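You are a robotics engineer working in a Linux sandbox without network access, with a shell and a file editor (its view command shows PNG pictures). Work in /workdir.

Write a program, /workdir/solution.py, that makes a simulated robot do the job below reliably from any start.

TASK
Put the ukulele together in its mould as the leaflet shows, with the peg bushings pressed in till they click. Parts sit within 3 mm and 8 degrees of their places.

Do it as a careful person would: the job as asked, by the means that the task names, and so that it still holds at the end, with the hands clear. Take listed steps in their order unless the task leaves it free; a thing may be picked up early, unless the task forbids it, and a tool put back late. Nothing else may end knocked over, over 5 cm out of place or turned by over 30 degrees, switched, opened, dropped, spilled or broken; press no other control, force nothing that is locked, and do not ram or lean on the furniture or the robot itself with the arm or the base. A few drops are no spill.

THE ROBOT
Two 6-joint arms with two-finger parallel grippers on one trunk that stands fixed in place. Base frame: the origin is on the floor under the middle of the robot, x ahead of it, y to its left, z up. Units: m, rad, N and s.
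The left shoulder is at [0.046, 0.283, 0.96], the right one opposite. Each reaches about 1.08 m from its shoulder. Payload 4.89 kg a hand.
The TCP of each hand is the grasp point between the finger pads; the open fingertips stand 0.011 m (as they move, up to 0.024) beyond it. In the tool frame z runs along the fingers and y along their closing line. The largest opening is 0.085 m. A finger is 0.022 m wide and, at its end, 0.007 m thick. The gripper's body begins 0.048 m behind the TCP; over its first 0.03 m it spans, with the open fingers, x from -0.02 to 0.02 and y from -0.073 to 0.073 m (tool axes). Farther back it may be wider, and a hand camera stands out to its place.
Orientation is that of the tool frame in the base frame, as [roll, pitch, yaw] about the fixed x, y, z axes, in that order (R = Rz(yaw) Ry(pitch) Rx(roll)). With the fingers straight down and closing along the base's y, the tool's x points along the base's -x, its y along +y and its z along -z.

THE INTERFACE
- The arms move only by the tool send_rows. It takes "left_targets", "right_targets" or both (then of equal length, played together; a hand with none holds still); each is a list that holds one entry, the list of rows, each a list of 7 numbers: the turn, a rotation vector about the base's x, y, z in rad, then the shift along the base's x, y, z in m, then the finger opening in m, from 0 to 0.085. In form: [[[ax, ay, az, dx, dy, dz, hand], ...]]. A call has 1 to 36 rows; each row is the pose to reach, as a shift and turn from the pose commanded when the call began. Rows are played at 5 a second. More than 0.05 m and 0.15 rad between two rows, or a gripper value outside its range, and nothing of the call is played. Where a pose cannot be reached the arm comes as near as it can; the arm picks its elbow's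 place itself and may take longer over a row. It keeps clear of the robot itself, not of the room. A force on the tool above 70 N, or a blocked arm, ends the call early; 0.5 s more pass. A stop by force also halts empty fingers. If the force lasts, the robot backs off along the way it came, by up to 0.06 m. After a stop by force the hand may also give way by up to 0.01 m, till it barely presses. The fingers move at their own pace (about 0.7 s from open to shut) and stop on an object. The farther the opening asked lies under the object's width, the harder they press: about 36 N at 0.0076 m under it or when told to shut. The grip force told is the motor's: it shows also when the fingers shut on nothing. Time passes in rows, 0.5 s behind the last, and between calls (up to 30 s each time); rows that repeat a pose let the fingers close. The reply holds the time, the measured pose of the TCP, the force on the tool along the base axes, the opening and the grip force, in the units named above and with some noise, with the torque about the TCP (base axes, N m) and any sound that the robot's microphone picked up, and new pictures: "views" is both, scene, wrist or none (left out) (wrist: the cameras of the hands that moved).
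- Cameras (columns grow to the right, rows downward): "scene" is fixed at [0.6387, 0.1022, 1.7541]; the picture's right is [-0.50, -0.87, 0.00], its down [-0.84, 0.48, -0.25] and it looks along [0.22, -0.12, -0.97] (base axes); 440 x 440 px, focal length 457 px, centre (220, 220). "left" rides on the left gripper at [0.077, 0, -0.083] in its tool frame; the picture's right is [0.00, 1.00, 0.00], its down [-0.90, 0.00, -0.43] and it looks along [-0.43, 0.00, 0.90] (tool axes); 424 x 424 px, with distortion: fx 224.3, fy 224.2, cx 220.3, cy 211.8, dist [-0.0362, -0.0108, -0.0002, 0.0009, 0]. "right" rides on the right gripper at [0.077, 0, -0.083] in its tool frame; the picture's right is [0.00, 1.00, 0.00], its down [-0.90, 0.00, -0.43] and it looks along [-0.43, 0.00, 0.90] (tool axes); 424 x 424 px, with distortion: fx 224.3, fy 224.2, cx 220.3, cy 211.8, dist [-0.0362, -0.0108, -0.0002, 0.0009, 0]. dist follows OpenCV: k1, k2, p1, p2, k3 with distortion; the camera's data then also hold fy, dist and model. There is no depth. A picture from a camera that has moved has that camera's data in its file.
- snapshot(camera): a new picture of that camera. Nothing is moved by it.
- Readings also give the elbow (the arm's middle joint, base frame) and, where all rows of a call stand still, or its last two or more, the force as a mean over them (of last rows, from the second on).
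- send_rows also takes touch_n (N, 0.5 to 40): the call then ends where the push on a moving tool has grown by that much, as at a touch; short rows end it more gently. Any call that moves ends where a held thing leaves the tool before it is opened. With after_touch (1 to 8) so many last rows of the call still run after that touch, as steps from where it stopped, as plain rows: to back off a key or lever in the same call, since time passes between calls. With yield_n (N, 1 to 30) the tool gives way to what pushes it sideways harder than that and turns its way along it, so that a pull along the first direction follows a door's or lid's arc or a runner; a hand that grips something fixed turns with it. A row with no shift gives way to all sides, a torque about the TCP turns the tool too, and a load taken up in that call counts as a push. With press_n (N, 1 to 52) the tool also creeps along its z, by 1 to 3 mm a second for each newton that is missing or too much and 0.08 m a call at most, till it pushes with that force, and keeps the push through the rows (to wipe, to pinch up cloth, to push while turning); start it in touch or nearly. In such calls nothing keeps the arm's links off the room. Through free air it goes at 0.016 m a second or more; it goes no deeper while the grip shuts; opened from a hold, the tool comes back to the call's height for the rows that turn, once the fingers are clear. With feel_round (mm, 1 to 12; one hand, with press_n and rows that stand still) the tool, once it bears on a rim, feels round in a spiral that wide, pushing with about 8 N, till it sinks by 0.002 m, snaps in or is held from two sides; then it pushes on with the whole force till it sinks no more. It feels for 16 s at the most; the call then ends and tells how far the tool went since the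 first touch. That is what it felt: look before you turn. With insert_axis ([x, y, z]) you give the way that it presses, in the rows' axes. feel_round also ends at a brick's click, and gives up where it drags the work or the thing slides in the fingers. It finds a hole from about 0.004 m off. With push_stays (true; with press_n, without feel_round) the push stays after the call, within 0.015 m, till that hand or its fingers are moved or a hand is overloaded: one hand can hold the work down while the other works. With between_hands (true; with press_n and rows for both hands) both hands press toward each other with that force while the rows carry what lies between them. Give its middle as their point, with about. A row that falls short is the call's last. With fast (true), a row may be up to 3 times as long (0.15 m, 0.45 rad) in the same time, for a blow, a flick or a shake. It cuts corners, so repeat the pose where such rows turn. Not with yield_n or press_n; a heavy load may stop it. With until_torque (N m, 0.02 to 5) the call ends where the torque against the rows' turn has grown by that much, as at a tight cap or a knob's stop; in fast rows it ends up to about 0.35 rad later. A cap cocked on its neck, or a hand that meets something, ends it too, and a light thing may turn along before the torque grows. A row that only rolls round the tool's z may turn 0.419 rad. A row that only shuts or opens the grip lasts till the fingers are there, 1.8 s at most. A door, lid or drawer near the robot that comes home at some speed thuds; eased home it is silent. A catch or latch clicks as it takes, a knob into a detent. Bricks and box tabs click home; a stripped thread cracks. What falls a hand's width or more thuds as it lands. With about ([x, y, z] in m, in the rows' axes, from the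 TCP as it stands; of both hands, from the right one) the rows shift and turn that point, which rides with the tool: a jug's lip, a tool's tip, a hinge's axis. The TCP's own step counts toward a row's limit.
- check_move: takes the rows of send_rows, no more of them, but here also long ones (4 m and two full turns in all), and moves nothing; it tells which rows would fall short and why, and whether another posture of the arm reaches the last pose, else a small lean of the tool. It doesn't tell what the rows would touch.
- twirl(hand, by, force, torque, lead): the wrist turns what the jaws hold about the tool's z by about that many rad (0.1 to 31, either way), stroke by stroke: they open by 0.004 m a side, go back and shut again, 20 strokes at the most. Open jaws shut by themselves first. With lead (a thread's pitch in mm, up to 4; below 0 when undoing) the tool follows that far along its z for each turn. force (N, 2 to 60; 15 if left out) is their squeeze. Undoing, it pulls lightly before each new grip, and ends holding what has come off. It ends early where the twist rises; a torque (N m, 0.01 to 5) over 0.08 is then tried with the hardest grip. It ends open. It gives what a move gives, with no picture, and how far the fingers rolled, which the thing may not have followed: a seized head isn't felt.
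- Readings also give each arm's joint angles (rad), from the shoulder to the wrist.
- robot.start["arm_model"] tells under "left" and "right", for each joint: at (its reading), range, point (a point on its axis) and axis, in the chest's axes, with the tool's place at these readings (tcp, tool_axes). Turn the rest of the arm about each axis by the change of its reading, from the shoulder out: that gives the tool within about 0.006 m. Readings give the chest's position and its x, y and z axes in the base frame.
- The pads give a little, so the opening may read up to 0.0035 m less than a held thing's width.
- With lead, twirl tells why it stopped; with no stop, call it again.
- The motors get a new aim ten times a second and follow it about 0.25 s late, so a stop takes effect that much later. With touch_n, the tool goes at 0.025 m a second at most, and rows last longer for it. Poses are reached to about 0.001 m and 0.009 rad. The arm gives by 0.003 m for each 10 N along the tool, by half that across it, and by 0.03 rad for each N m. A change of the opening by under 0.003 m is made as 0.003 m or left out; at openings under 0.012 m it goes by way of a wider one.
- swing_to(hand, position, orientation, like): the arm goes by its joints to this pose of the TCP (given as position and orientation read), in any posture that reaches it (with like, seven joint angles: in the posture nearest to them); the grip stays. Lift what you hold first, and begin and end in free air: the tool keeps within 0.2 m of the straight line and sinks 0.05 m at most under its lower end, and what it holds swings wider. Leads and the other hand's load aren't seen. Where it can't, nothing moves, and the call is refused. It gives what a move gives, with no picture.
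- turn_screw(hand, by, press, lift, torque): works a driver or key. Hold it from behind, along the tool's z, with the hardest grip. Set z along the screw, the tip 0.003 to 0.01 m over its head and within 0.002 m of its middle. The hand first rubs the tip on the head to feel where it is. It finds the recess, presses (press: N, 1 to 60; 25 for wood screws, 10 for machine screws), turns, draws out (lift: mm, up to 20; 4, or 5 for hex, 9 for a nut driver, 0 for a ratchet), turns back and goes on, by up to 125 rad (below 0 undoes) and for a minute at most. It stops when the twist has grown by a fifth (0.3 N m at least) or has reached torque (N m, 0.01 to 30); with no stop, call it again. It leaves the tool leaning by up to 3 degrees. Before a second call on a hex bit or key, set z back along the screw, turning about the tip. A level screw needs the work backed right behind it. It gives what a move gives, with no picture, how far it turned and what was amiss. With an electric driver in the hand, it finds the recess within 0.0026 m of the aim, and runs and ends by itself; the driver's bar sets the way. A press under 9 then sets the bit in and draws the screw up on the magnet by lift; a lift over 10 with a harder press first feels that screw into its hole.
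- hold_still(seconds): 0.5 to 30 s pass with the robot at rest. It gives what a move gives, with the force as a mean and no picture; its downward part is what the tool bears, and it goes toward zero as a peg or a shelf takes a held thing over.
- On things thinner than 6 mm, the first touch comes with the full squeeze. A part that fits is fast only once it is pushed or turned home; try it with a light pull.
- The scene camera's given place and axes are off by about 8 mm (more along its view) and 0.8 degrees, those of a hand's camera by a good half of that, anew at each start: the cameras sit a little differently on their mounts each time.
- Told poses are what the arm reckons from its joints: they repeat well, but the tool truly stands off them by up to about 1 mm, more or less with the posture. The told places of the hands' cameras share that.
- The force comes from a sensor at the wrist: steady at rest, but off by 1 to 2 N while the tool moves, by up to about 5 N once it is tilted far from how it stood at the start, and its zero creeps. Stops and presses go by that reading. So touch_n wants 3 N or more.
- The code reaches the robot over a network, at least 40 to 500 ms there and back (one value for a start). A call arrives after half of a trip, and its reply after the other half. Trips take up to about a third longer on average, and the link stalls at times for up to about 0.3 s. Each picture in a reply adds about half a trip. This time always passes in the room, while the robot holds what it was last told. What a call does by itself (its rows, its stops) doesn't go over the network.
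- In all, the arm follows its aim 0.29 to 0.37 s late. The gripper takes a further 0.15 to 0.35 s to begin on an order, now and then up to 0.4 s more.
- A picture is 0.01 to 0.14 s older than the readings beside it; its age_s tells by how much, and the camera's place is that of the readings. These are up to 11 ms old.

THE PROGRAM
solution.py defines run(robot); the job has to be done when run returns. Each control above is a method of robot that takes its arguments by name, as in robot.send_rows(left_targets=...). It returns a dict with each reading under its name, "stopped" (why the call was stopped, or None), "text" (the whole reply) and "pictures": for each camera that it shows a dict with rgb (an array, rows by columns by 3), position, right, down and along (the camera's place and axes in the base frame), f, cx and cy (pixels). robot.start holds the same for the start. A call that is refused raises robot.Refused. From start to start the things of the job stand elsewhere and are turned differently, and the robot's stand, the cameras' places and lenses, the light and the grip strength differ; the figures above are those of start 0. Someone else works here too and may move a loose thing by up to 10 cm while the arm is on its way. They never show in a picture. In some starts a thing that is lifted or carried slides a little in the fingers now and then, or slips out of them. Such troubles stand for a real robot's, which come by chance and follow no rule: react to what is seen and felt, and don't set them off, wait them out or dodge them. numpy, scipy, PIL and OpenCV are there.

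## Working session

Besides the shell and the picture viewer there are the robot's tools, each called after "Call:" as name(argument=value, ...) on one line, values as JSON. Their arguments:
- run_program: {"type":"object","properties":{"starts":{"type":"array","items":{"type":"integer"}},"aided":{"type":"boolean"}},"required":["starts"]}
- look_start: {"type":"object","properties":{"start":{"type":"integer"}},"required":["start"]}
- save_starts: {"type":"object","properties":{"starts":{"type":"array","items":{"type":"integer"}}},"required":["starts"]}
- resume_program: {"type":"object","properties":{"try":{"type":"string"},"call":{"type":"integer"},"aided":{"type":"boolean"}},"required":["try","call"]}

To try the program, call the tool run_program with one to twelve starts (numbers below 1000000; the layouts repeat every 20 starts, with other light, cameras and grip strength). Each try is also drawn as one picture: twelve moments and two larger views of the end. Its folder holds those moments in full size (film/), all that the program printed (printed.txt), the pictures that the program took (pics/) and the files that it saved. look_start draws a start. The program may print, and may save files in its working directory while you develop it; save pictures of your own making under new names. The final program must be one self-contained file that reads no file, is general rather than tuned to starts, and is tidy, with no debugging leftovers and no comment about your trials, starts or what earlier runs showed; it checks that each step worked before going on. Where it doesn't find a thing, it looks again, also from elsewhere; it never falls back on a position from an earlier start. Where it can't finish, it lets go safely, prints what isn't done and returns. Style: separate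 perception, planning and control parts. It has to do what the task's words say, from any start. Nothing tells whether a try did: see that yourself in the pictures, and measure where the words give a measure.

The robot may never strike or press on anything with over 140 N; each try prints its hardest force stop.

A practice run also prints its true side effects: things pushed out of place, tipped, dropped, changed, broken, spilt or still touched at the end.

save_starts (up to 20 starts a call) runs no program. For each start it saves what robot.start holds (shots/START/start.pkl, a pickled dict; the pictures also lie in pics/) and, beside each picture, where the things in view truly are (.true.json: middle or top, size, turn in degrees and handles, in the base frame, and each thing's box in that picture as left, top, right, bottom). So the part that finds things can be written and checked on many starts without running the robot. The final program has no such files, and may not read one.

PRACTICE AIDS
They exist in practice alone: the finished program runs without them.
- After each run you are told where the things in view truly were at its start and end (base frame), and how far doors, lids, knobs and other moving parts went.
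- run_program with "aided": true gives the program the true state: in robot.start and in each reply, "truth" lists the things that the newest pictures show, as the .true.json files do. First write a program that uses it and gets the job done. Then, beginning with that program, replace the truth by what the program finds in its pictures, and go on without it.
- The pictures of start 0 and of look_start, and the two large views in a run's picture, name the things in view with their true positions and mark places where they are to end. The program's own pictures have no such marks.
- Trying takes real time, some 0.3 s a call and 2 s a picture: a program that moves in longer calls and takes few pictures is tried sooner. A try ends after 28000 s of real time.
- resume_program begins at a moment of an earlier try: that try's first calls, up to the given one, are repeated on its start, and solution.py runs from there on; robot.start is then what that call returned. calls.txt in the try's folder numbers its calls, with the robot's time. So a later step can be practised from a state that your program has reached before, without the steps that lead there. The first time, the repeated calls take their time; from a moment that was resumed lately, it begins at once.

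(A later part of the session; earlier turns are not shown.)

```bash
cd /workdir/dev; cat src/t_job.py
```

```text
@dataclass
class Hold:
    """A part in a hand; 'up' is the direction, in the tool's frame, in which it was lifted."""
    arm: Arm
    thing: Thing
    grip: Grip
    up: np.ndarray

    @property
    def pose(self):
        return self.arm.pose @ self.grip.tool.inv

    @property
    def bulk(self):
        return self.arm.bulk(self.grip.tool.inv(part_cloud(self.thing.kind)))

    def keys(self, step):
        return self.grip.tool.inv(np.c_[np.array(step.keys) * MM, np.zeros(len(step.keys))])


HOVER = 2.5
PATIENCE = 8
STRADDLE = 7.5 * MM
SURVEY = {"left": [(-280, -190), (-290, 10), (-190, 85), (-80, 85), (30, 0), (-70, -200)],
          "right": [(190, -190), (175, 10), (55, -10), (50, -215)]}


class Job:
    """The assembly, step by step."""

    def __init__(self, robot):
        self.robot = robot
        self.arms = {side: Arm(robot, side) for side in ("left", "right")}
        self.models = {side: arm.model for side, arm in self.arms.items()}
        self.bench = self.working = self.hold = None

    # ---- getting about

    def relief(self):
        return self.bench.relief(without=self.hold and self.hold.thing)

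    def airspace(self):
        """What a hand has to clear in flight; things that are not of the kit count as 6 cm high."""
        return Relief(self.bench.floor + 0.06, self.bench.pieces())

    def hover(self, arm, pose):
        """Flies the empty hand to the pose, or as near to it as is clear and in reach."""
        arm.fly(arm.model.in_reach(clear_of(self.relief(), pose, arm.bulk(), 0.011)), self.airspace())

    def approach(self, arm, pose):
        """Brings the empty hand to a pose near by, over everything if it has to turn."""
        if abs(arm.model.posture(pose)[5] - arm.model.posture(arm.aim)[5]) > 0.15:
            self.hover(arm, pose)
        arm.sidle(pose)

    def carry(self, target):
        """Takes the held part to where the tool has this pose, slowly and low over the bench."""
        arm, thing, bench = self.hold.arm, self.hold.thing, self.bench
        relief = Relief(bench.floor, bench.pieces(without=thing) + [bench.mould(piece) for piece in bench.CLUTTER])
        path = np.array([arm.aim.p, target.p]) if thing.kind.stand else even_path(bench, relief, arm.aim.p, target.p)
        arm.move(low_route(arm.model, relief, arm.aim, target, path, self.hold.bulk))

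    def park(self, arm):
        spot_below = np.r_[arm.model.base[:2] + (0.55, 0), self.bench.floor + 0.04]
        arm.fly(vantage(arm.model, spot_below, 0.3), self.airspace())

    def nearer_side(self, point):
        return "left" if point[1] > self.bench.mould.p[1] - 0.075 else "right"

    def use(self, side):
        """Clears the bench for this arm."""
        if self.working not in (None, side):
            self.park(self.arms[self.working])
        self.working = side
        return self.arms[side]

    # ---- looking

    def view(self, side, point, distance):
        arm = self.use(side)
        self.hover(arm, vantage(arm.model, point, distance))
        return arm.look()

    def overview(self, side, shift=0):
        """Pictures of this arm's half of the bench."""
        return [self.view(side, self.bench.mould(np.array([u + shift, v + shift, 25]) * MM), 0.23) for u, v in SURVEY[side]]

    def locate_mould(self):
        """The mould as the scene camera has it. If it doesn't show, the hands draw back for another look."""
        scene = self.robot.start["pictures"]["scene"]
        for _ in range(3):
            mould, fit = find_mould(Picture(scene, told_pose(scene)))
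            if fit.match > 0.3:
                return mould
            for arm in self.arms.values():
                arm.go(arm.aim.shifted((-0.05, 0.06 * np.sign(arm.model.base[1]), 0.02)))
            scene = self.robot.snapshot(camera="scene")["pictures"]["scene"]
        raise Trouble("the mould is not to be seen")

    def survey(self):
        """Finds the mould, calibrates both hand cameras on it, and finds the parts."""
        self.bench, pictures = Bench(self.locate_mould()), []
        for side, arm in self.arms.items():
            views = self.overview(side)
            arm.mount, mould, _ = calibrate(views, self.bench.mould)
            if not pictures:
                self.bench = Bench(mould)
            arm.correct(self.bench.mould.p - mould.p)
            arm.model.floor = self.bench.floor
            for picture in views:
                picture.tool = picture.tool.shifted(arm.offset)
                picture.aim(arm.mount)
            pictures += views
        self.bench.take_stock(pictures)
        if any(map(self.bench.missing, self.bench.SEARCH_ORDER)):
            self.bench.take_stock(self.overview("right", -35) + self.overview("left", 35))

    def views_round(self, kind, point):
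        """Three pictures of the place where a part may lie."""
        side = self.nearer_side(point)
        self.use(side).asked = WIDEST
        point = np.r_[point[:2], self.bench.relief().height(point, 10) + 0.005]
        return [self.view(side, point + 0.04 * heading(angle * DEG), 0.155 + kind.radius / 2) for angle in (70, 190, 310)]

    def look_for(self, kind, seat, point, pictures):
        """Finds a missing part: in the pictures of a point if it is there, else anywhere on the bench."""
        found = [best_find(pictures, kind, self.bench, point, seat, 0.11)] if pictures else [(0, None)]
        if found[0][0] < SURE:
            wide = self.overview(self.working, 15) + self.overview(other_side(self.working), 15)
            for pose in sightings(wide, kind, self.bench, *self.bench.area, 4):
                point = pose(kind.middle)
                found.append(best_find(self.views_round(kind, point), kind, self.bench, point, seat, 0.035))
                if found[-1][0] > SURE:
                    break
        score, thing = max(found, key=lambda entry: entry[0])
        if score < LIKELY:
            raise Trouble(f"no {kind.name} is to be found")
        self.bench.add(thing)
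        return thing

    def look_closely(self, arm, thing, tool):
        """Measures a loose thing once more, from behind the pose that is to take it."""
        pictures = []
        if thing.kind.is_long:
            self.hover(arm, looking(thing.middle, 0.09 + thing.kind.radius, tool.R))
            pictures.append(arm.look())
        elif thing.astray:
            pictures.append(self.view(arm.side, thing.middle, 0.13))
        self.hover(arm, stepped_back(tool, 0.015))
        pose = relocate(thing, pictures + [arm.look()], self.bench)
        if pose is None:
            raise Trouble(f"the {thing.kind.name} has moved")
        thing.pose = pose

    def sight(self):
        """Measures how the part sits in the fingers. Returns the picture, with the part hidden."""
        arm, kind, grip = self.hold.arm, self.hold.thing.kind, self.hold.grip
        picture = arm.look()
        pose = measure_held(picture, kind, self.hold.pose, grip.point, arm.pose.R @ self.hold.up)
        if pose is None:
            raise Trouble(f"the {kind.name} is not in the fingers")
        self.hold.grip = Grip(grip.pinch, pose.inv @ arm.pose)
        picture.hide(pose, kind.pieces)
        return picture

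    def find_seat(self, pictures, step, host, place, thing):
        """The pose that a part should take, as these pictures have it; 'place' is that pose in its host."""
        point = host.pose(place.p)
        for picture in pictures:
            cover(picture, [other for other in self.bench.things if other not in (host, thing)], point[2] + step.sunk * MM)
        shape = step.landmarks or (host.kind.shape if host.kind is MOULD else host.kind.shape.on_any_ground)
        return measure_host(pictures, shape, host.pose, point) @ place

    def seated_pose(self, picture, step, host, thing):
        """The pose in which a picture shows the part in its seat; None if it doesn't."""
        kind, around, picture = step.kind, picture.twin(), picture.twin()
        around.hide(host.pose @ step.seat, kind.pieces)
        seat = self.find_seat([around], step, host, step.seat, thing)
        cover(picture, [other for other in self.bench.things if other is not thing], seat(kind.corners)[:, 2].max())
        pose = measure_seated(picture, step, seat)
        if pose is None or np.linalg.norm(pose(kind.corners) - seat(kind.corners), axis=1).max() > 2.5 * MM:
            return None
        return pose

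    # ---- taking a part and setting it down

    def pinch(self, arm, thing, grip, pose):
        """Closes the fingers on the thing, which is at this pose."""
        arm.fingers(0)
        if not grip.width - min(3.5 * MM, grip.width / 2) < arm.opening < grip.width + 2.5 * MM:
            raise Trouble(f"the fingers missed the {thing.kind.name}")
        self.hold = Hold(arm, thing, Grip(grip.pinch, pinched(grip, pose.inv @ arm.pose)), way_out(arm.pose) @ arm.pose.R)
        arm.holds = True

    def take(self, arm, thing, grip):
        """Takes a loose thing from above."""
        arm.asked = grip.opening
        self.look_closely(arm, thing, thing.pose @ grip.tool)
        tool = thing.pose @ grip.tool
        arm.sidle(clear_of(self.relief(), tool, arm.bulk(), 5 * MM))
        if arm.feel(tool.p - arm.aim.p, force=4):
            if arm.pose.p[2] > tool.p[2] + (1.5 + thing.astray) * MM:
                raise Trouble(f"the fingers met something at the {thing.kind.name}")
            arm.go(arm.aim.shifted(Z * 0.7 * MM))
        elif thing.kind.pocket and not thing.astray:
            arm.settle(tool, grip.tool.inv(grip.point)[None], 0.25 * MM, along=tool.R[:, 1])
        self.pinch(arm, thing, grip, thing.pose)

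    def release(self):
        hold, self.hold = self.hold, None
        hold.thing.pose = hold.arm.held_at @ hold.grip.tool.inv
        hold.arm.loosen()

    def set_down(self, tool):
        """Carries the held part to where the tool has this pose, lowers it till it bears, and lets go."""
        arm = self.hold.arm
        self.carry(clear_of(self.relief(), tool, self.hold.bulk, 6 * MM))
        arm.feel(Z * (tool.p[2] - arm.aim.p[2] - 3 * MM), force=2.5, pace=0.002)
        self.release()

    def rise(self, arm):
        """Lifts the open hand off what it has set down."""
        arm.go(arm.model.in_reach(arm.aim.shifted(way_out(arm.aim) * 0.02), 0.3), 0.008)

    def let_go(self, planner):
        """Sets down what is held, where it came from if that is in reach, and lifts the hand clear."""
        arm = self.hold.arm if self.hold else self.arms[self.working]
        try:
            if arm.holds:
                grip = self.hold.grip
                stops = [stop for stop in (self.hold.thing.pose, *planner.stops) if planner.setting(arm.side, grip, stop) < np.inf]
                self.set_down(stops[0] @ grip.tool if stops else arm.aim.shifted(-Z * self.relief().clearance(arm.aim(self.hold.bulk))))
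        except Trouble as trouble:
            print(f"{planner.kind.name}: {trouble}")
        if self.hold:
            self.release()
        elif not arm.asked:
            arm.loosen()
        self.rise(arm)

    def ferry(self, arm, brace, plan):
        """Takes a brace aslant and sets it down on the free bench."""
        arm.asked, way = plan.opening, way_out(plan.tool) * 0.016
        self.approach(arm, plan.tool.shifted(way))
        if arm.feel(-way):
            arm.go(arm.aim.shifted(Z * 0.7 * MM))
        arm.fingers(0)
        if not 4 * MM < arm.opening < 14 * MM:
            raise Trouble(f"the fingers missed the {brace.kind.name}")
        self.hold, arm.holds = Hold(arm, brace, Grip(brace.kind.pinches[0], brace.pose.inv @ arm.pose), -Z), True
        self.set_down(plan.landing.shifted(-Z * 3 * MM))
        arm.fingers(0.022)

    def shove(self, arm, thing, poses):
        """Moves a part along the bench with the shut fingers."""
        self.approach(arm, poses[0].shifted(Z * 0.012))
        arm.feel(-Z * 0.012)
        arm.play(poses[1:], touch_n=12)
        thing.pose = thing.pose.shifted((arm.pose.p - poses[0].p) * (1, 1, 0))

    def bring_near(self, brace):
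        """Brings a brace that lies too far off for a square grip nearer to the free bench."""
        arm = self.use("left")
        for has_looked in (False, True):
            ferry = plan_ferry(self.bench, arm.model, brace)
            shove = None if ferry else plan_shove(self.bench, arm.model, brace)
            if not ferry and not shove:
                raise Trouble(f"the {brace.kind.name} is out of reach")
            arm.asked = ferry.opening if ferry else 0.0
            if not has_looked:
                self.look_closely(arm, brace, ferry.tool if ferry else shove[0])
        if ferry:
            self.ferry(arm, brace, ferry)
        else:
            self.shove(arm, brace, shove)

    def restage(self, thing, planner):
        """Brings a part that can't go to its seat as it lies into a better pose."""
        side = self.nearer_side(thing.middle)
        if lies_far(self.bench, thing):
            self.bring_near(thing)
        elif plan := planner.detour():
            self.take(self.use(plan.side), thing, plan.grip)
            self.set_down(plan.goal @ self.hold.grip.tool)
        elif poses := plan_sweep(self.bench, self.models[side], thing):
            arm = self.use(side)
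            arm.asked = 0.0
            self.hover(arm, poses[0])
            self.shove(arm, thing, poses)
        else:
            raise Trouble(f"there is no way to take the {thing.kind.name}")
        self.rise(self.arms[self.working])

    def hand_over(self, plan):
        """Passes the held part to the other hand."""
        giver, taker, thing = self.hold.arm, self.arms[plan.side], self.hold.thing
        self.carry(plan.meeting @ self.hold.grip.tool)
        self.sight()
        pose = self.hold.pose
        tool = pose @ plan.grip.tool
        near = backed(tool, 0.05)
        if pose.apart(plan.meeting)[1] > 8 * DEG or not taker.model.reaches(tool, near):
            raise Trouble(f"the {thing.kind.name} has turned in the fingers")
        taker.asked = plan.grip.opening + RELEASE_GAP
        taker.fly(self.aside(taker, near), self.airspace())
        try:
            taker.move(straight(taker.aim, near, 0.03) + straight(near, tool, 0.008))
            self.pinch(taker, thing, plan.grip, pose)
        except Trouble:
            self.withdraw(taker)
            raise
        self.working = plan.side
        self.withdraw(giver)
        taker.fingers(0)

    @staticmethod
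    def aside(arm, pose):
        """A pose above this one and toward the arm's own side."""
        return arm.model.in_reach(pose.shifted((0, 0.13 * np.sign(arm.model.base[1]), 0.07)))

    def withdraw(self, arm):
        """Takes a hand away from a part that the other one holds."""
        arm.fingers(0.02)
        away = backed(arm.aim, 0.05)
        arm.move(straight(arm.aim, away, 0.015) + straight(away, self.aside(arm, away), 0.03))
        self.park(arm)

    # ---- putting it in

    def lower(self, step, seat, width):
        """Lowers the held part from over its seat. Returns whether it went in."""
        arm, grip = self.hold.arm, self.hold.grip
        tool = seat @ grip.tool
        depth = max(step.drop * MM, overlap(tool, (grip.width, grip.slack), self.relief())) if step.drop else -1.5 * MM

        def passing(x, z):
            return tool.shifted((seat.R[:, 0] * x + Z * z) * MM)

        def is_in():
            return (self.hold.pose.p - seat.p)[2] < (depth if step.drop else step.early * MM) + 1.5 * MM

        over = passing(step.lead_in[0][0] if step.lead_in else 0, step.entry + HOVER)
        arm.sidle(over)
        arm.settle(over, self.hold.keys(step), step.play * MM)
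        for x, z in step.lead_in:
            if arm.feel(passing(x, z).p - over.p, force=3, pace=0.002):
                return False
            over = passing(x, z)
        arm.feel(Z * (tool.p[2] + depth - over.p[2]), force=3 if step.drop else 4, pace=0.002)
        if not is_in() and step.nudge:
            arm.push(step.nudge, 8)
            if step.kind is PEG and self.hold.thing.astray:
                self.twist_in(is_in)
            if not is_in():
                arm.feel_round(width)
                arm.push(step.nudge, 5)
            arm.ease_off()
        return is_in()

    def twist_in(self, is_in):
        """Turns a peg to and fro on its slot, till it drops in."""
        arm, axis = self.hold.arm, Pose(self.hold.pose.p)
        local = axis.inv @ arm.aim
        for angle in np.array([1, 2, 1, 0, -1, -2, -3, -4, -2, 0, 2, 3, 4, 2, 0]) * 6 * DEG:
            end = axis @ Pose(R=turn(Z * angle)) @ local
            if not is_in() and arm.model.reaches(end):
                arm.push(4, 5, end)

    def rock_in(self, step, seat, short):
        """Rocks a brace into its notches, feeling for the far one's back. Returns whether it went in."""
        arm, grip = self.hold.arm, self.hold.grip
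        plan = plan_rocking(arm.model, step.kind, seat, grip, short)
        if not plan:
            raise Trouble(f"the {step.kind.name} cannot be brought to its seat")
        entry, way, onward = plan
        arm.sidle(entry[0])
        arm.settle(entry[0], self.hold.keys(step), step.play * MM)
        unloaded = arm.force[2]
        arm.go(entry[1], 1.2 * MM)
        if not arm.feel(onward * (short + 3.5) * MM, force=4, pace=MM):
            return False
        miss = onward * (onward @ (arm.pose.p - way[0].p))
        if arm.play([pose.shifted(miss) for a, b in zip(way, way[1:]) for pose in straight(a, b, 1.2 * MM)]):
            return False
        bears = arm.feel(Z * ((seat @ grip.tool).p[2] - arm.aim.p[2] - 4.5 * MM), force=9, pace=0.002)
        return (bears or arm.force[2] > unloaded + 2.5) and (self.hold.pose.p - seat.p)[2] < 1.3 * MM

    def insert(self, step, host, place):
        """Carries the held part over its seat and lowers it in. Returns the seat."""
        arm, thing, relief = self.hold.arm, self.hold.thing, self.relief()
        for attempt in range(2 if thing.kind in BRACES else 4):
            pictures = []
            for back, *aside in step.views:
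                view = stepped_back(host.pose @ place @ self.hold.grip.tool, (step.entry + HOVER) * MM, back * MM)
                view = view.shifted(host.pose.R[:, :2] @ aside * MM)
                view = arm.model.in_reach(clear_of(relief, view, self.hold.bulk, 5 * MM), 0.1)
                if attempt or pictures:
                    arm.sidle(view)
                else:
                    self.carry(view)
                pictures.append(self.sight())
            seat = self.find_seat(pictures, step, host, place, thing)
            if self.rock_in(step, seat, 2.2 + attempt) if thing.kind in BRACES else self.lower(step, seat, 1 + attempt):
                return seat
        raise Trouble(f"the {thing.kind.name} does not go in")

    def shake_down(self, arm):
        """Sways a bushing that has caught on the rim of its hole till it drops in under the fingertips."""
        middle = arm.aim
        for offset in (0, 1, -1, 0, 1.5, -1.5, 0.5, -0.5):
            arm.fingers(STRADDLE)
            if arm.opening < STRADDLE + 2.5 * MM:
                arm.go(middle)
                return
            start = middle.shifted(ahead(middle) * offset * MM)
            arm.move([start.shifted(Z * MM), start])
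            arm.fingers(0.017)
            arm.move([start.shifted(start.R[:, 1] * y * MM) for y in (1, 2, 3, 3.5, 3.5, 1, -1, -2, -3, -3.5, -3.5, 0)])
        raise Trouble("the bushing does not drop into its hole")

    def press_home(self, arm, seat):
        """Presses on a bushing's flange, a fingertip to each side of the post, till it clicks or stands flush."""
        over, heights = arm.aim, []
        for force in (34, 40, 46):
            arm.feel(-Z * 0.008, pace=0.002)
            heights.append(arm.pose(hand_cloud(round(STRADDLE / MM))[0])[:, 2].min() - seat(BUSHING.corners)[:, 2].max())
            clicked = heights[-1] < heights[0] - 1.3 * MM
            if not clicked:
                clicked = "snap" in arm.push(force, 9)
                arm.ease_off()
            arm.fingers(0.014)
            arm.go(over, 0.004)
            if clicked:
                return
            arm.fingers(STRADDLE)
        if heights[-1] > 0:
            raise Trouble("the bushing did not click")

    def inspect(self, arm, step, host, thing):
        """Looks whether the part sits in its seat."""
        relief, kind = self.relief(), step.kind
        above = clear_of(relief, arm.aim, arm.bulk(), 0.012)
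        if kind.is_long:
            arm.go(above, 0.015)
            picture = self.view(arm.side, thing.middle, 0.09 + kind.radius)
        else:
            arm.sidle(clear_of(relief, stepped_back(above, 0), arm.bulk(), 0.012))
            picture = arm.look()
        pose = self.seated_pose(picture, step, host, thing)
        if pose is None:
            raise Trouble(f"the {kind.name} does not show in its place")
        thing.pose = pose

    def fit(self, step, thing, host, plan):
        """Takes a part, puts it in and checks that it sits."""
        if plan.fetch:
            self.take(self.use(other_side(plan.side)), thing, plan.fetch)
            self.hand_over(plan)
        else:
            self.take(self.use(plan.side), thing, plan.grip)
        arm = self.hold.arm
        seat = self.insert(step, host, host.pose.inv @ plan.goal)
        self.release()
        thing.pose = seat
        if step.kind is BUSHING:
            self.shake_down(arm)
            self.press_home(arm, seat)
        thing.seated = True
        self.inspect(arm, step, host, thing)

    # ---- a whole step

    def look_again(self, step, host, thing):
        """Finds a part anew, be it in its seat or anywhere else."""
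        kind, seat = step.kind, host.pose @ step.seat
        self.bench.things.remove(thing)
        pictures = self.views_round(kind, thing.middle)
        if np.linalg.norm(thing.middle - seat(kind.middle)) < 0.05 and (thing.seated or kind is not BUSHING):
            poses = list(filter(None, (self.seated_pose(picture, step, host, thing) for picture in pictures)))
            if len(poses) > 1:
                self.bench.things.append(Thing(kind, poses[0].toward(poses[1], 0.5), seated=True))
                return self.bench.things[-1]
        return self.look_for(kind, seat, thing.middle, pictures)

    def next_part(self, step, host):
        """A loose part for the step. One that has not been seen yet is looked for."""
        for thing in self.bench.of_kind(step.kind, False):
            return thing
        self.bench.album = []
        return self.look_for(step.kind, host.pose @ step.seat, None, [])

    def do(self, step):
        """Seats one part. Whenever something goes wrong, it lets go, looks again and starts afresh."""
        host, mishaps = self.bench.of_kind(step.host, True)[0], 0
        thing = self.next_part(step, host)
        self.bench.blot(thing)
        for _ in range(20):
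            planner = Planner(self.bench, self.models, thing, step, host.pose)
            try:
                if plan := planner.direct(thing.pose):
                    return self.fit(step, thing, host, plan)
                self.restage(thing, planner)
            except Trouble as trouble:
                print(f"{step.kind.name}: {trouble}")
                self.let_go(planner)
                mishaps += 1
            thing = self.look_again(step, host, thing)
            if thing.seated:
                return
            if mishaps == PATIENCE:
                break
        raise Trouble(f"the {step.kind.name} could not be put in")

    def stand_clear(self):
        if self.bench and self.working:
            self.park(self.arms[self.working])


def run(robot):
    job, steps = Job(robot), leaflet()
    try:
        job.survey()
        while steps:
            job.do(steps[0])
            steps.pop(0)
    except Trouble as trouble:
        print(f"Stopped: {trouble}. Not put in: {', '.join(step.kind.name for step in steps)}.")
    try:
        job.stand_clear()
    except Trouble as trouble:
        print(f"The hand is not clear: {trouble}.")
```

```bash
cd /workdir/dev; cat src/h_bench.py src/i_astray.py
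```

```text
MOUNT_PRIOR = np.array([4, 4, 8, 7, 7, 7]) * MM


def fit_fingers(picture):
    """How a hand's camera sits, from the look of its fingers alone, as a twist of the mount."""
    views = [(picture, finger_edges(picture.opening), lambda twist: CAMERA_MOUNT.nudged(twist).inv)]
    sideways = (-7, -3.5, 0, 3.5, 7)
    starts = [np.r_[x, y, z, 0, 0, 0] * MM for x in sideways for y in sideways for z in (-14, -7, 0, 7, 14)]
    fits = [fit_edges(views, MOUNT_PRIOR * (1, 1, 1, 0, 0, 0), (4, 2), start) for start in starts]
    fits = [fit_edges(views, MOUNT_PRIOR, (3, 2, 1.5), fit.values) for fit in sorted(fits, key=lambda f: -f.match)[:8]]
    return max(fits, key=lambda fit: fit.match).values


def calibrate(pictures, mould):
    """Finds how a hand's camera sits, and where the mould stands, from several views of it."""
    fingers = [picture.twin(uncovered=True) for picture in pictures[:3]]
    twist = fit_fingers(fingers[0])
    for picture in pictures:
        picture.aim(CAMERA_MOUNT.nudged(twist))
    middle = mould(MOULD.middle)
    stances = [standing(MOULD, mould.p[2] + step) for step in np.arange(-30, 31, 7.5) * MM]
    yaws = mould.yaw + np.arange(-4, 4.1, 0.5) * DEG
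    mould = Search(pictures, MOULD, middle - 0.045, middle + 0.045).best(stances, yaws=yaws)[0][1]
    views = [(picture, finger_edges(picture.opening), lambda v: CAMERA_MOUNT.nudged(v[:6]).inv) for picture in fingers]
    views += [(picture, MOULD.shape,
               lambda v, tool=picture.tool: (tool @ CAMERA_MOUNT.nudged(v[:6])).inv @ mould.nudged(v[6:]))
              for picture in pictures]
    fit = fit_edges(views, np.r_[MOUNT_PRIOR, sureness(5, 5, 0.03, 1)], (6, 4, 3, 2, 1.5, 1.5), np.r_[twist, np.zeros(6)])
    found = mould.nudged(fit.values[6:])
    return CAMERA_MOUNT.nudged(fit.values[:6]), Pose.level(found.p, found.yaw), fit


@dataclass(eq=False)
class Thing:
    """Something on the bench. A part is 'astray' if it doesn't stand as the kit is laid out."""
    kind: Kind
    pose: Pose
    seated: bool = False
    astray: bool = False

    @property
    def shape(self):
        return self.kind.look(self.pose) if self.astray else self.kind.shape.above(self.kind.pocket)

    @property
    def middle(self):
        return self.pose(self.kind.middle)

    @property
    def pieces(self):
        return [self.pose(piece) for piece in self.kind.pieces]


class Relief:
    """How high things stand on the bench, as a map."""

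    def __init__(self, floor, pieces):
        corners = np.concatenate(pieces)[:, :2]
        self.corner, self.size = corners.min(0) - 0.09, np.int32((np.ptp(corners, axis=0) + 0.18) / MM)
        self.heights = np.full(self.size[::-1], floor, np.float32)
        for piece in sorted(pieces, key=lambda piece: piece[:, 2].max()):
            outline = cv2.convexHull(np.int32((piece[:, :2] - self.corner) / MM * 16))
            cv2.fillConvexPoly(self.heights, outline, float(max(piece[:, 2].max(), floor)), shift=4)
        self.widened = {0: self.heights}

    def height(self, points, margin_mm=0):
        """The height of the highest thing within the margin of each point."""
        if margin_mm not in self.widened:
            form = cv2.MORPH_ELLIPSE if margin_mm <= 10 else cv2.MORPH_RECT
            self.widened[margin_mm] = cv2.dilate(self.heights, cv2.getStructuringElement(form, (2 * margin_mm + 1,) * 2))
        cells = np.clip(np.rint((points[..., :2] - self.corner) / MM).astype(int), 0, self.size - 1)
        return self.widened[margin_mm][cells[..., 1], cells[..., 0]]

    def clearance(self, points, margin_mm=0):
        return float(np.min(points[..., 2] - self.height(points, margin_mm)))


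def cover(picture, things, level):
    """Hides what the things cover of all that lies under this level."""
    picture.hide(Pose(), [np.maximum(piece, (-9, -9, level)) for thing in things for piece in thing.pieces
                          if piece[:, 2].max() > level + 1.5 * MM], margin=1)


def best_views(pictures, point, count=3):
    return sorted(pictures, key=lambda picture: -picture.view_of(point))[:count]


def lying_frame(kind, pose):
    """Axes at a brace's middle, with y along it toward the robot's left and z up, and its half sizes."""
    along = pose.R[:, 1] * np.sign(pose.R[:, 1] @ (-0.4, 1, 0))
    up = max(pose.R.T[::2], key=lambda axis: abs(axis[2]))
    up = up * np.sign(up[2])
    frame = Pose(pose(kind.middle), np.c_[cross(along, up), along, up])
    return frame, frame.inv(pose(kind.corners)).max(0)


def rested(kind, pose, ground):
    """The pose in which a brace at this place comes to rest on the ground."""
    frame, half = lying_frame(kind, pose)
    marks = np.linspace(-half[1], half[1], 81)
    heights = ground.height(frame(np.outer(marks, Y)), 1)
    slopes = np.tan(np.arange(-20, 20.1, 0.1) * DEG)
    levels = (heights - np.outer(slopes, marks)).max(1)
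    best = np.argmin(levels + 1e-3 * np.abs(slopes))
    R = turn(Z * (bearing(frame.R[:, 1]) - np.pi / 2)) @ turn(X * np.arctan(slopes[best]))
    return Pose(np.r_[frame.p[:2], levels[best] + half[2]], R) @ frame.inv @ pose


def evenness(picture, kind, pose):
    """Near 1 if a brace's top has one colour from end to end, and that colour ends with it."""
    frame, half = lying_frame(kind, pose)
    marks = np.r_[np.linspace(-1, 1, 30) * (half[1] - 2.5 * MM), np.array([-1, 1]) * (half[1] + 4 * MM)]
    pixels = picture.project(frame(np.outer(marks, Y) + half * Z))
    colours, shown = picture.sample(picture.log, pixels), picture.shows(pixels)
    if shown[:30].sum() < 10:
        return 0.3
    change = colours - np.median(colours[:30][shown[:30]], axis=0)
    alike = (np.ptp(change, axis=1) < 0.12) & (np.abs(change.mean(1)) < 0.25)
    return alike[:30][shown[:30]].mean() ** 3 * 0.6 ** np.sum(alike[30:] | ~shown[30:])


def spot(pictures, kind, bench, low, high, count, earlier=()):
    """The poses of up to count parts that stand as they are laid out, between two corners, best first."""
    prior, stances, ground = sureness(3, 0.3, kind.slant, 5), bench.stances(kind), bench.relief()
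    starts = Search(pictures, kind, low, high, earlier).best(stances, count + 4)
    if kind in BRACES:
        middle = starts[0][1](kind.middle)
        near = Search(pictures, kind, middle - 0.015, middle + 0.015)
        starts += [near.best([stance])[0] for stance in stances]
    found = []
    for score, pose in starts:
        if score > 0.35:
            views = best_views(pictures, pose(kind.middle))
            for spans in [(5, 3), (3, 2, 1.5)][kind not in BRACES:]:
                pose = rested(kind, pose, ground) if kind in BRACES else pose
                pose, fit = refit(kind.shape.above(kind.pocket), pose, pivot_of(kind, pose), views, prior, spans)
            if fit.match > kind.likeness and fit.seen > 15:
                even = max(evenness(view, kind, pose) for view in views) if kind in BRACES else 1
                found.append((score * fit.match * even, pose))
    chosen = []
    for _, pose in sorted(found, key=lambda entry: -entry[0]):
        if all(np.linalg.norm(pose(kind.middle) - other(kind.middle)) > 0.007 for other in chosen):
            chosen.append(pose)
    return chosen[:count]


class Bench:
    """What is known to stand on the bench.

    'homes' are the poses of the big parts on their stands, and the 'album' shows the bench as it was found.
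    Beyond the kit, to both sides, other things may stand: the 'CLUTTER'.
    """
    SEARCH_ORDER = [SOUNDBOARD, NECK, TRAY, FRETBOARD, RACK, LONG_BRACE, SHORT_BRACE, BRIDGE, SADDLE, NUT,
                    BUSHING, PEG, PIN]
    CLUTTER = [block(-550, -215, 300, 400, 0, 45), block(410, -100, 300, 600, 0, 45)]

    def __init__(self, mould):
        self.mould, self.floor = mould, mould.p[2]
        self.things = [Thing(MOULD, mould, seated=True)]
        self.homes, self.album = {}, []
        corners = self.places((-400, 300), (-320, 160))
        self.area = corners.min(0), corners.max(0)

    def of_kind(self, kind, seated):
        return [thing for thing in self.things if thing.kind is kind and thing.seated == seated]

    def missing(self, kind):
        return (4 if kind in (PEG, BUSHING, PIN) else 1) - sum(thing.kind is kind for thing in self.things)

    def pieces(self, without=None):
        return [piece for thing in self.things if thing is not without for piece in thing.pieces]

    def relief(self, without=None):
        return Relief(self.floor, self.pieces(without))

    def places(self, along, across):
        """Points on the bench at all pairs of these distances (mm) from the mould's origin."""
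        return self.mould(np.array(list(product(along, across, (0,)))) * MM)

    def stances(self, kind):
        found = [standing(kind, self.floor + rest * MM) for rest in kind.rests]
        if kind in BRACES:
            found += [standing(kind, self.floor + rest * MM, turn(Y * np.pi / 2)) for rest in (0, 8)]
        return found

    def take_stock(self, pictures):
        """Looks in the pictures for all that is missing."""
        self.album += [picture.twin() for picture in pictures]
        hidden = []
        for kind in filter(self.missing, self.SEARCH_ORDER):
            for thing in self.things:
                if thing not in hidden and (thing.kind.pinches or thing.seated):
                    hidden.append(thing)
                    for picture in pictures:
                        picture.hide(thing.pose, thing.kind.pieces, margin=0)
            for pose in spot(pictures, kind, self, *self.area, self.missing(kind)):
                self.add(Thing(kind, pose))

    def add(self, thing):
        """Notes a part, and the stand under it. A peg hides its button, but its pocket holds that along the tray."""
        kind = thing.kind
        for tray in self.of_kind(TRAY, False):
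            if kind is PEG and not thing.astray and thing.pose.p[2] > self.floor + 2 * MM:
                thing.pose = Pose.level(thing.pose.p, tray.pose.yaw)
        if kind.stand and kind not in self.homes and not thing.astray:
            self.homes[kind] = thing.pose
            self.things.append(Thing(kind.stand, Pose.level(thing.middle, self.mould.yaw).at_height(self.floor)))
        self.things.append(thing)

    def blot(self, thing):
        """Takes a part out of the album, since it is not the bench's own."""
        for picture in self.album:
            picture.hide(thing.pose, thing.kind.pieces)


def relocate(thing, pictures, bench):
    """The pose of a loose thing that should still lie where it was; None if it doesn't."""
    kind = thing.kind
    for picture in pictures:
        cover(picture, [other for other in bench.things if other is not thing], thing.pose(kind.corners)[:, 2].max())
    yaw = 0 if kind.is_round and abs(thing.pose.R[2, 2]) > 0.9 else 2
    pose, fit = refit(thing.shape, thing.pose, pivot_of(kind, thing.pose), pictures,
                      sureness(2, 0.45, kind.slant, yaw), (6, 4, 2.5, 1.5, 1.5)[2 * thing.astray:])
    return pose if fit.match > 0.5 - 0.1 * thing.astray and fit.seen > 10 else None


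def agreement(picture, shape, pose, span=1.0):
    """The share of a part's edges that show within a span (pixels); its ends count as much as its sides."""
    placed = picture.camera.inv @ pose
    edges = shape(placed.inv.p)
    edges = edges.only(picture.shows(picture.pixels(placed(edges.point))))
    if len(edges.point) < 3:
        return 0.0
    edges, shares = balanced(edges)
    offset, weight = picture.find_edges(*picture.normals(edges, placed), edges.tint, max(span, 1.5))
    return float(shares @ ((np.abs(offset) < span) & (weight > 0.2)) / shares.sum())


def measure_held(picture, kind, expected, point, up):
    """The pose of a part that should be in the fingers, though it may have slid; None if it doesn't show.

    'up' is the direction in which the part was lifted off its ground; its place is surest that way.
    """
    across = picture.tool.R[:, 1]
    pivot = Pose(expected(point), np.c_[cross(across, up), across, up])
    shape, local = kind.in_hand or kind.shape.on_any_ground, pivot.inv @ expected
    roll, pitch = (2, 2) if kind is PIN else (0.5, 0.25 if kind in BRACES else 0.8)
    prior = np.array([1.5 * MM, 0.5 * MM, 0.4 * MM, roll * DEG, pitch * DEG, 0.5 * DEG])
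    pose = refit(shape, expected, pivot, [picture], prior, (4, 3, 2, 1.5, 1.5))[0]
    best = agreement(picture, shape, pose)
    if best < 0.8:
        pitches = range(-30, 31, 3) if kind in (PIN, *BRACES) else (0, -3, 3)
        slides = [np.array([x * MM, 0, z * MM, 0, pitch * DEG, 0])
                  for x, z, pitch in product(range(-8, 9, 2), (0, -2, -4, -6), pitches)]
        slides.sort(key=lambda slide: np.linalg.norm(slide * (10, 0, 10, 0, 0.3, 0))
                    - agreement(picture, shape, pivot.nudged(slide) @ local, 2.5))
        needed = max(best + 0.15, 0.85) if best > 0.45 else 0.6
        loose = prior + (0, 0, 0.8 * MM, 0, 1.2 * DEG, 0)
        for slide in slides[:6]:
            moved = pivot.nudged(slide)
            other = refit(shape, moved @ local, moved, [picture], loose, (3, 2, 1.5, 1.5))[0]
            if (score := agreement(picture, shape, other)) > needed:
                pose, best, needed = other, score, score + 0.02
    return pose if best > 0.45 else None


def measure_host(pictures, shape, pose, point):
    """Where a seated part is, as these pictures have it, most surely near the point."""
    prior = sureness(1.2, 0.6, 0.15, 0.3)
    found, fit = refit(shape, pose, Pose(point, pose.R), pictures, prior, (4, 3, 2, 1.5, 1.5))
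    return found if fit.match > 0.4 and fit.seen > 10 else pose


def measure_seated(picture, step, seat):
    """The pose of a part that should be in its seat; None if it doesn't show there."""
    kind = step.kind
    yaw = 0 if kind.is_round else 2
    shape = kind.shape.above(step.sunk).on_any_ground
    pose = refit(shape, seat, pivot_of(kind, seat), [picture], sureness(1.5, 0.5, 0.3, yaw), (4, 3, 2, 1.5, 1.5))[0]
    return pose if agreement(picture, shape, pose) > (0.7 if kind in BRACES else 0.45) else None


# How well a part that is found anew has to match: plainly, surely, and at the least.
PLAIN, SURE, LIKELY = 0.88, 0.73, 0.58


def middle_over_origin(kind, pose):
    return pose.shifted(-pose(kind.middle) * (1, 1, 0))


def climb(pictures, kind, pose, earlier):
    """Raises and tilts a pose, in ever smaller steps, toward where the part shows best."""
    middle = pose(kind.middle)
    reach, tilt = 0.012 + kind.radius / 5, min(0.3, 0.014 / kind.radius)
    near = Search(pictures, kind, middle - reach, middle + reach, earlier)
    for scale in (1, 1, 0.5, 0.25):
        pivot = pivot_of(kind, pose)
        twists = np.array(list(product((0,), (0,), *[(0, -1, 1)] * 3, (0,)))) * (0, 0, 0.007, tilt, tilt, 0) * scale
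        stances = [middle_over_origin(kind, pivot.nudged(twist) @ pivot.inv @ pose) for twist in twists]
        pose = near.best(stances, yaws=np.array([0, -0.3, 0.3]) * tilt * scale, anyhow=True)[0][1]
    return pose


def likeness(pictures, thing):
    """How well a thing shows, as a mean over the pictures that have it in view."""
    shape = thing.shape if thing.astray else thing.shape.on_any_ground
    shares = [agreement(picture, shape, thing.pose) for picture in pictures if picture.view_of(thing.middle)]
    return sum(shares) / max(len(shares), 1.5)


def is_borne(kind, pose, ground, slack, sunk=0.0):
    """Whether a part in this pose neither floats over the ground nor sticks in it."""
    points = pose(part_cloud(kind))
    return (ground.clearance(points, 3) < slack
            and np.percentile(points[:, 2] - ground.height(points), 20) > -slack - sunk)


def leanings(kind):
    """The turns in which a part may lie with one end propped up."""
    sizes = np.ptp(kind.corners, axis=0)
    signs = (1,) if kind.turns == 2 and not kind.is_round else (1, -1)
    for R, sign in product(kind.lies, signs):
        along = R[:, sizes.argmax()]
        for rise in np.arange(0.013, min(0.6 * sizes.max(), 0.075), 0.014) if abs(along[2]) < 0.5 else ():
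            yield turn(unit(cross(Z, along)) * sign * np.arcsin(rise / sizes.max())) @ R


def sightings(pictures, kind, bench, low, high, count, propped=False):
    """Poses between two corners in which a part may lie or lean, on any side and on any level, best first."""
    for picture, other in product(pictures, bench.things):
        if other.kind is kind:
            picture.hide(other.pose, kind.pieces)
    ground = bench.relief()
    top = ground.height(np.stack(np.meshgrid(*map(np.arange, low[:2], high[:2], (0.005, 0.005))), -1)).max()
    levels = np.arange(bench.floor, min(top + 0.006, bench.floor + 0.074), 0.0067)
    search = Search(pictures, kind, low, high, bench.album)
    found = []
    for R in leanings(kind) if propped else kind.lies:
        stances = [standing(kind, level, R) for level in levels[::1 + propped]]
        stances = [stance for stance in stances if stance(kind.middle)[2] < top + 0.03]
        found += search.best(stances, 2 * count, anyhow=True) if stances else []
    return [pose for _, pose in sorted(found, key=lambda entry: -entry[0])
            if is_borne(kind, pose, ground, 0.008 + kind.radius / 4)][:count]


def rolled_level(kind, pose):
    """A round part's pose, rolled about its axis so that its x is level, or a peg's y if that is nearer.

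    If its axis is upright, its x comes to lie along the base's y.
    """
    if kind.is_round and abs(pose.R[2, 2]) < 0.97:
        return pose @ Pose(R=turn(Z * wrap(bearing(pose.R[2]) - np.pi / 2, np.pi / 2 if kind.turns else 2 * np.pi)))
    return pose if kind.turns else pose @ Pose(R=turn(Z * bearing(pose.R[1])))


def laid_flat(kind, pose, ground):
    """The pose, squared to the nearest way in which the part can lie and set on the ground."""
    up = max((lie[2] for lie in kind.lies), key=lambda up: up @ pose.R[2])
    R = pose.R @ turn_between(up, pose.R[2])
    pose = Pose(pose(kind.middle) - R @ kind.middle, R)
    points = pose(part_cloud(kind))
    under = points[points[:, 2] < points[:, 2].min() + 2 * MM]
    return pose.shifted(Z * (np.percentile(ground.height(under), 80) - points[:, 2].min()))


def rediscover(pictures, kind, bench, around, seat, reach, propped=False):
    """The likeliest place of a part that has come to lie anyhow near a point, as (score, thing).

    What shows in the album already is taken for the bench's own. Only near its seat may it stick in something.
    """
    ground, low, high = bench.relief(), around - reach, around + reach
    starts = sightings(pictures, kind, bench, low, high, 5, propped)
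    guesses = [(0.08, Thing(kind, pose)) for pose in spot(pictures, kind, bench, low, high, 2, bench.album)]
    for start in starts + [seat] * bool(np.all(np.abs(seat(kind.middle) - around) < reach)):
        views, before = (best_views(group, start(kind.middle)) for group in (pictures, bench.album))

        def fitted(pose, prior):
            pose = refit(kind.look(pose), pose, pivot_of(kind, pose), views, prior, (3, 2, 1.5, 1.5))[0]
            spins = np.arange(0, 180, 8) * DEG if kind is PEG and pose.tilt < 0.2 else [0]
            things = [Thing(kind, rolled_level(kind, pose @ Pose(R=turn(Z * spin))), astray=True) for spin in spins]
            return max(things, key=lambda thing: likeness(views, thing))

        free = fitted(climb(views, kind, start, before), sureness(2, 2, 4, 3))
        guesses += [(0, free), *((0.06, fitted(laid_flat(kind, pose, ground), sureness(3, 0.4, 0.2, 5)))
                                 for pose in (start, free.pose))]
    best, found = 0.0, None
    for bonus, thing in guesses:
        views, before = (best_views(group, thing.middle) for group in (pictures, bench.album))
        score = bonus + likeness(views, thing) - max(0.0, likeness(before, thing) - 0.3)
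        sunk = 0.025 if np.linalg.norm(thing.middle - seat(kind.middle)) < 0.018 else kind.pocket * MM * (not thing.astray)
        if score > best and is_borne(kind, thing.pose, ground, 3.5 * MM, sunk):
            best, found = score, thing
    return best, found


def best_find(*search):
    """As rediscover, but unless the part plainly lies flat it may also lean on something."""
    flat = rediscover(*search)
    return flat if flat[0] > PLAIN else max(flat, rediscover(*search, propped=True), key=lambda entry: entry[0])
```

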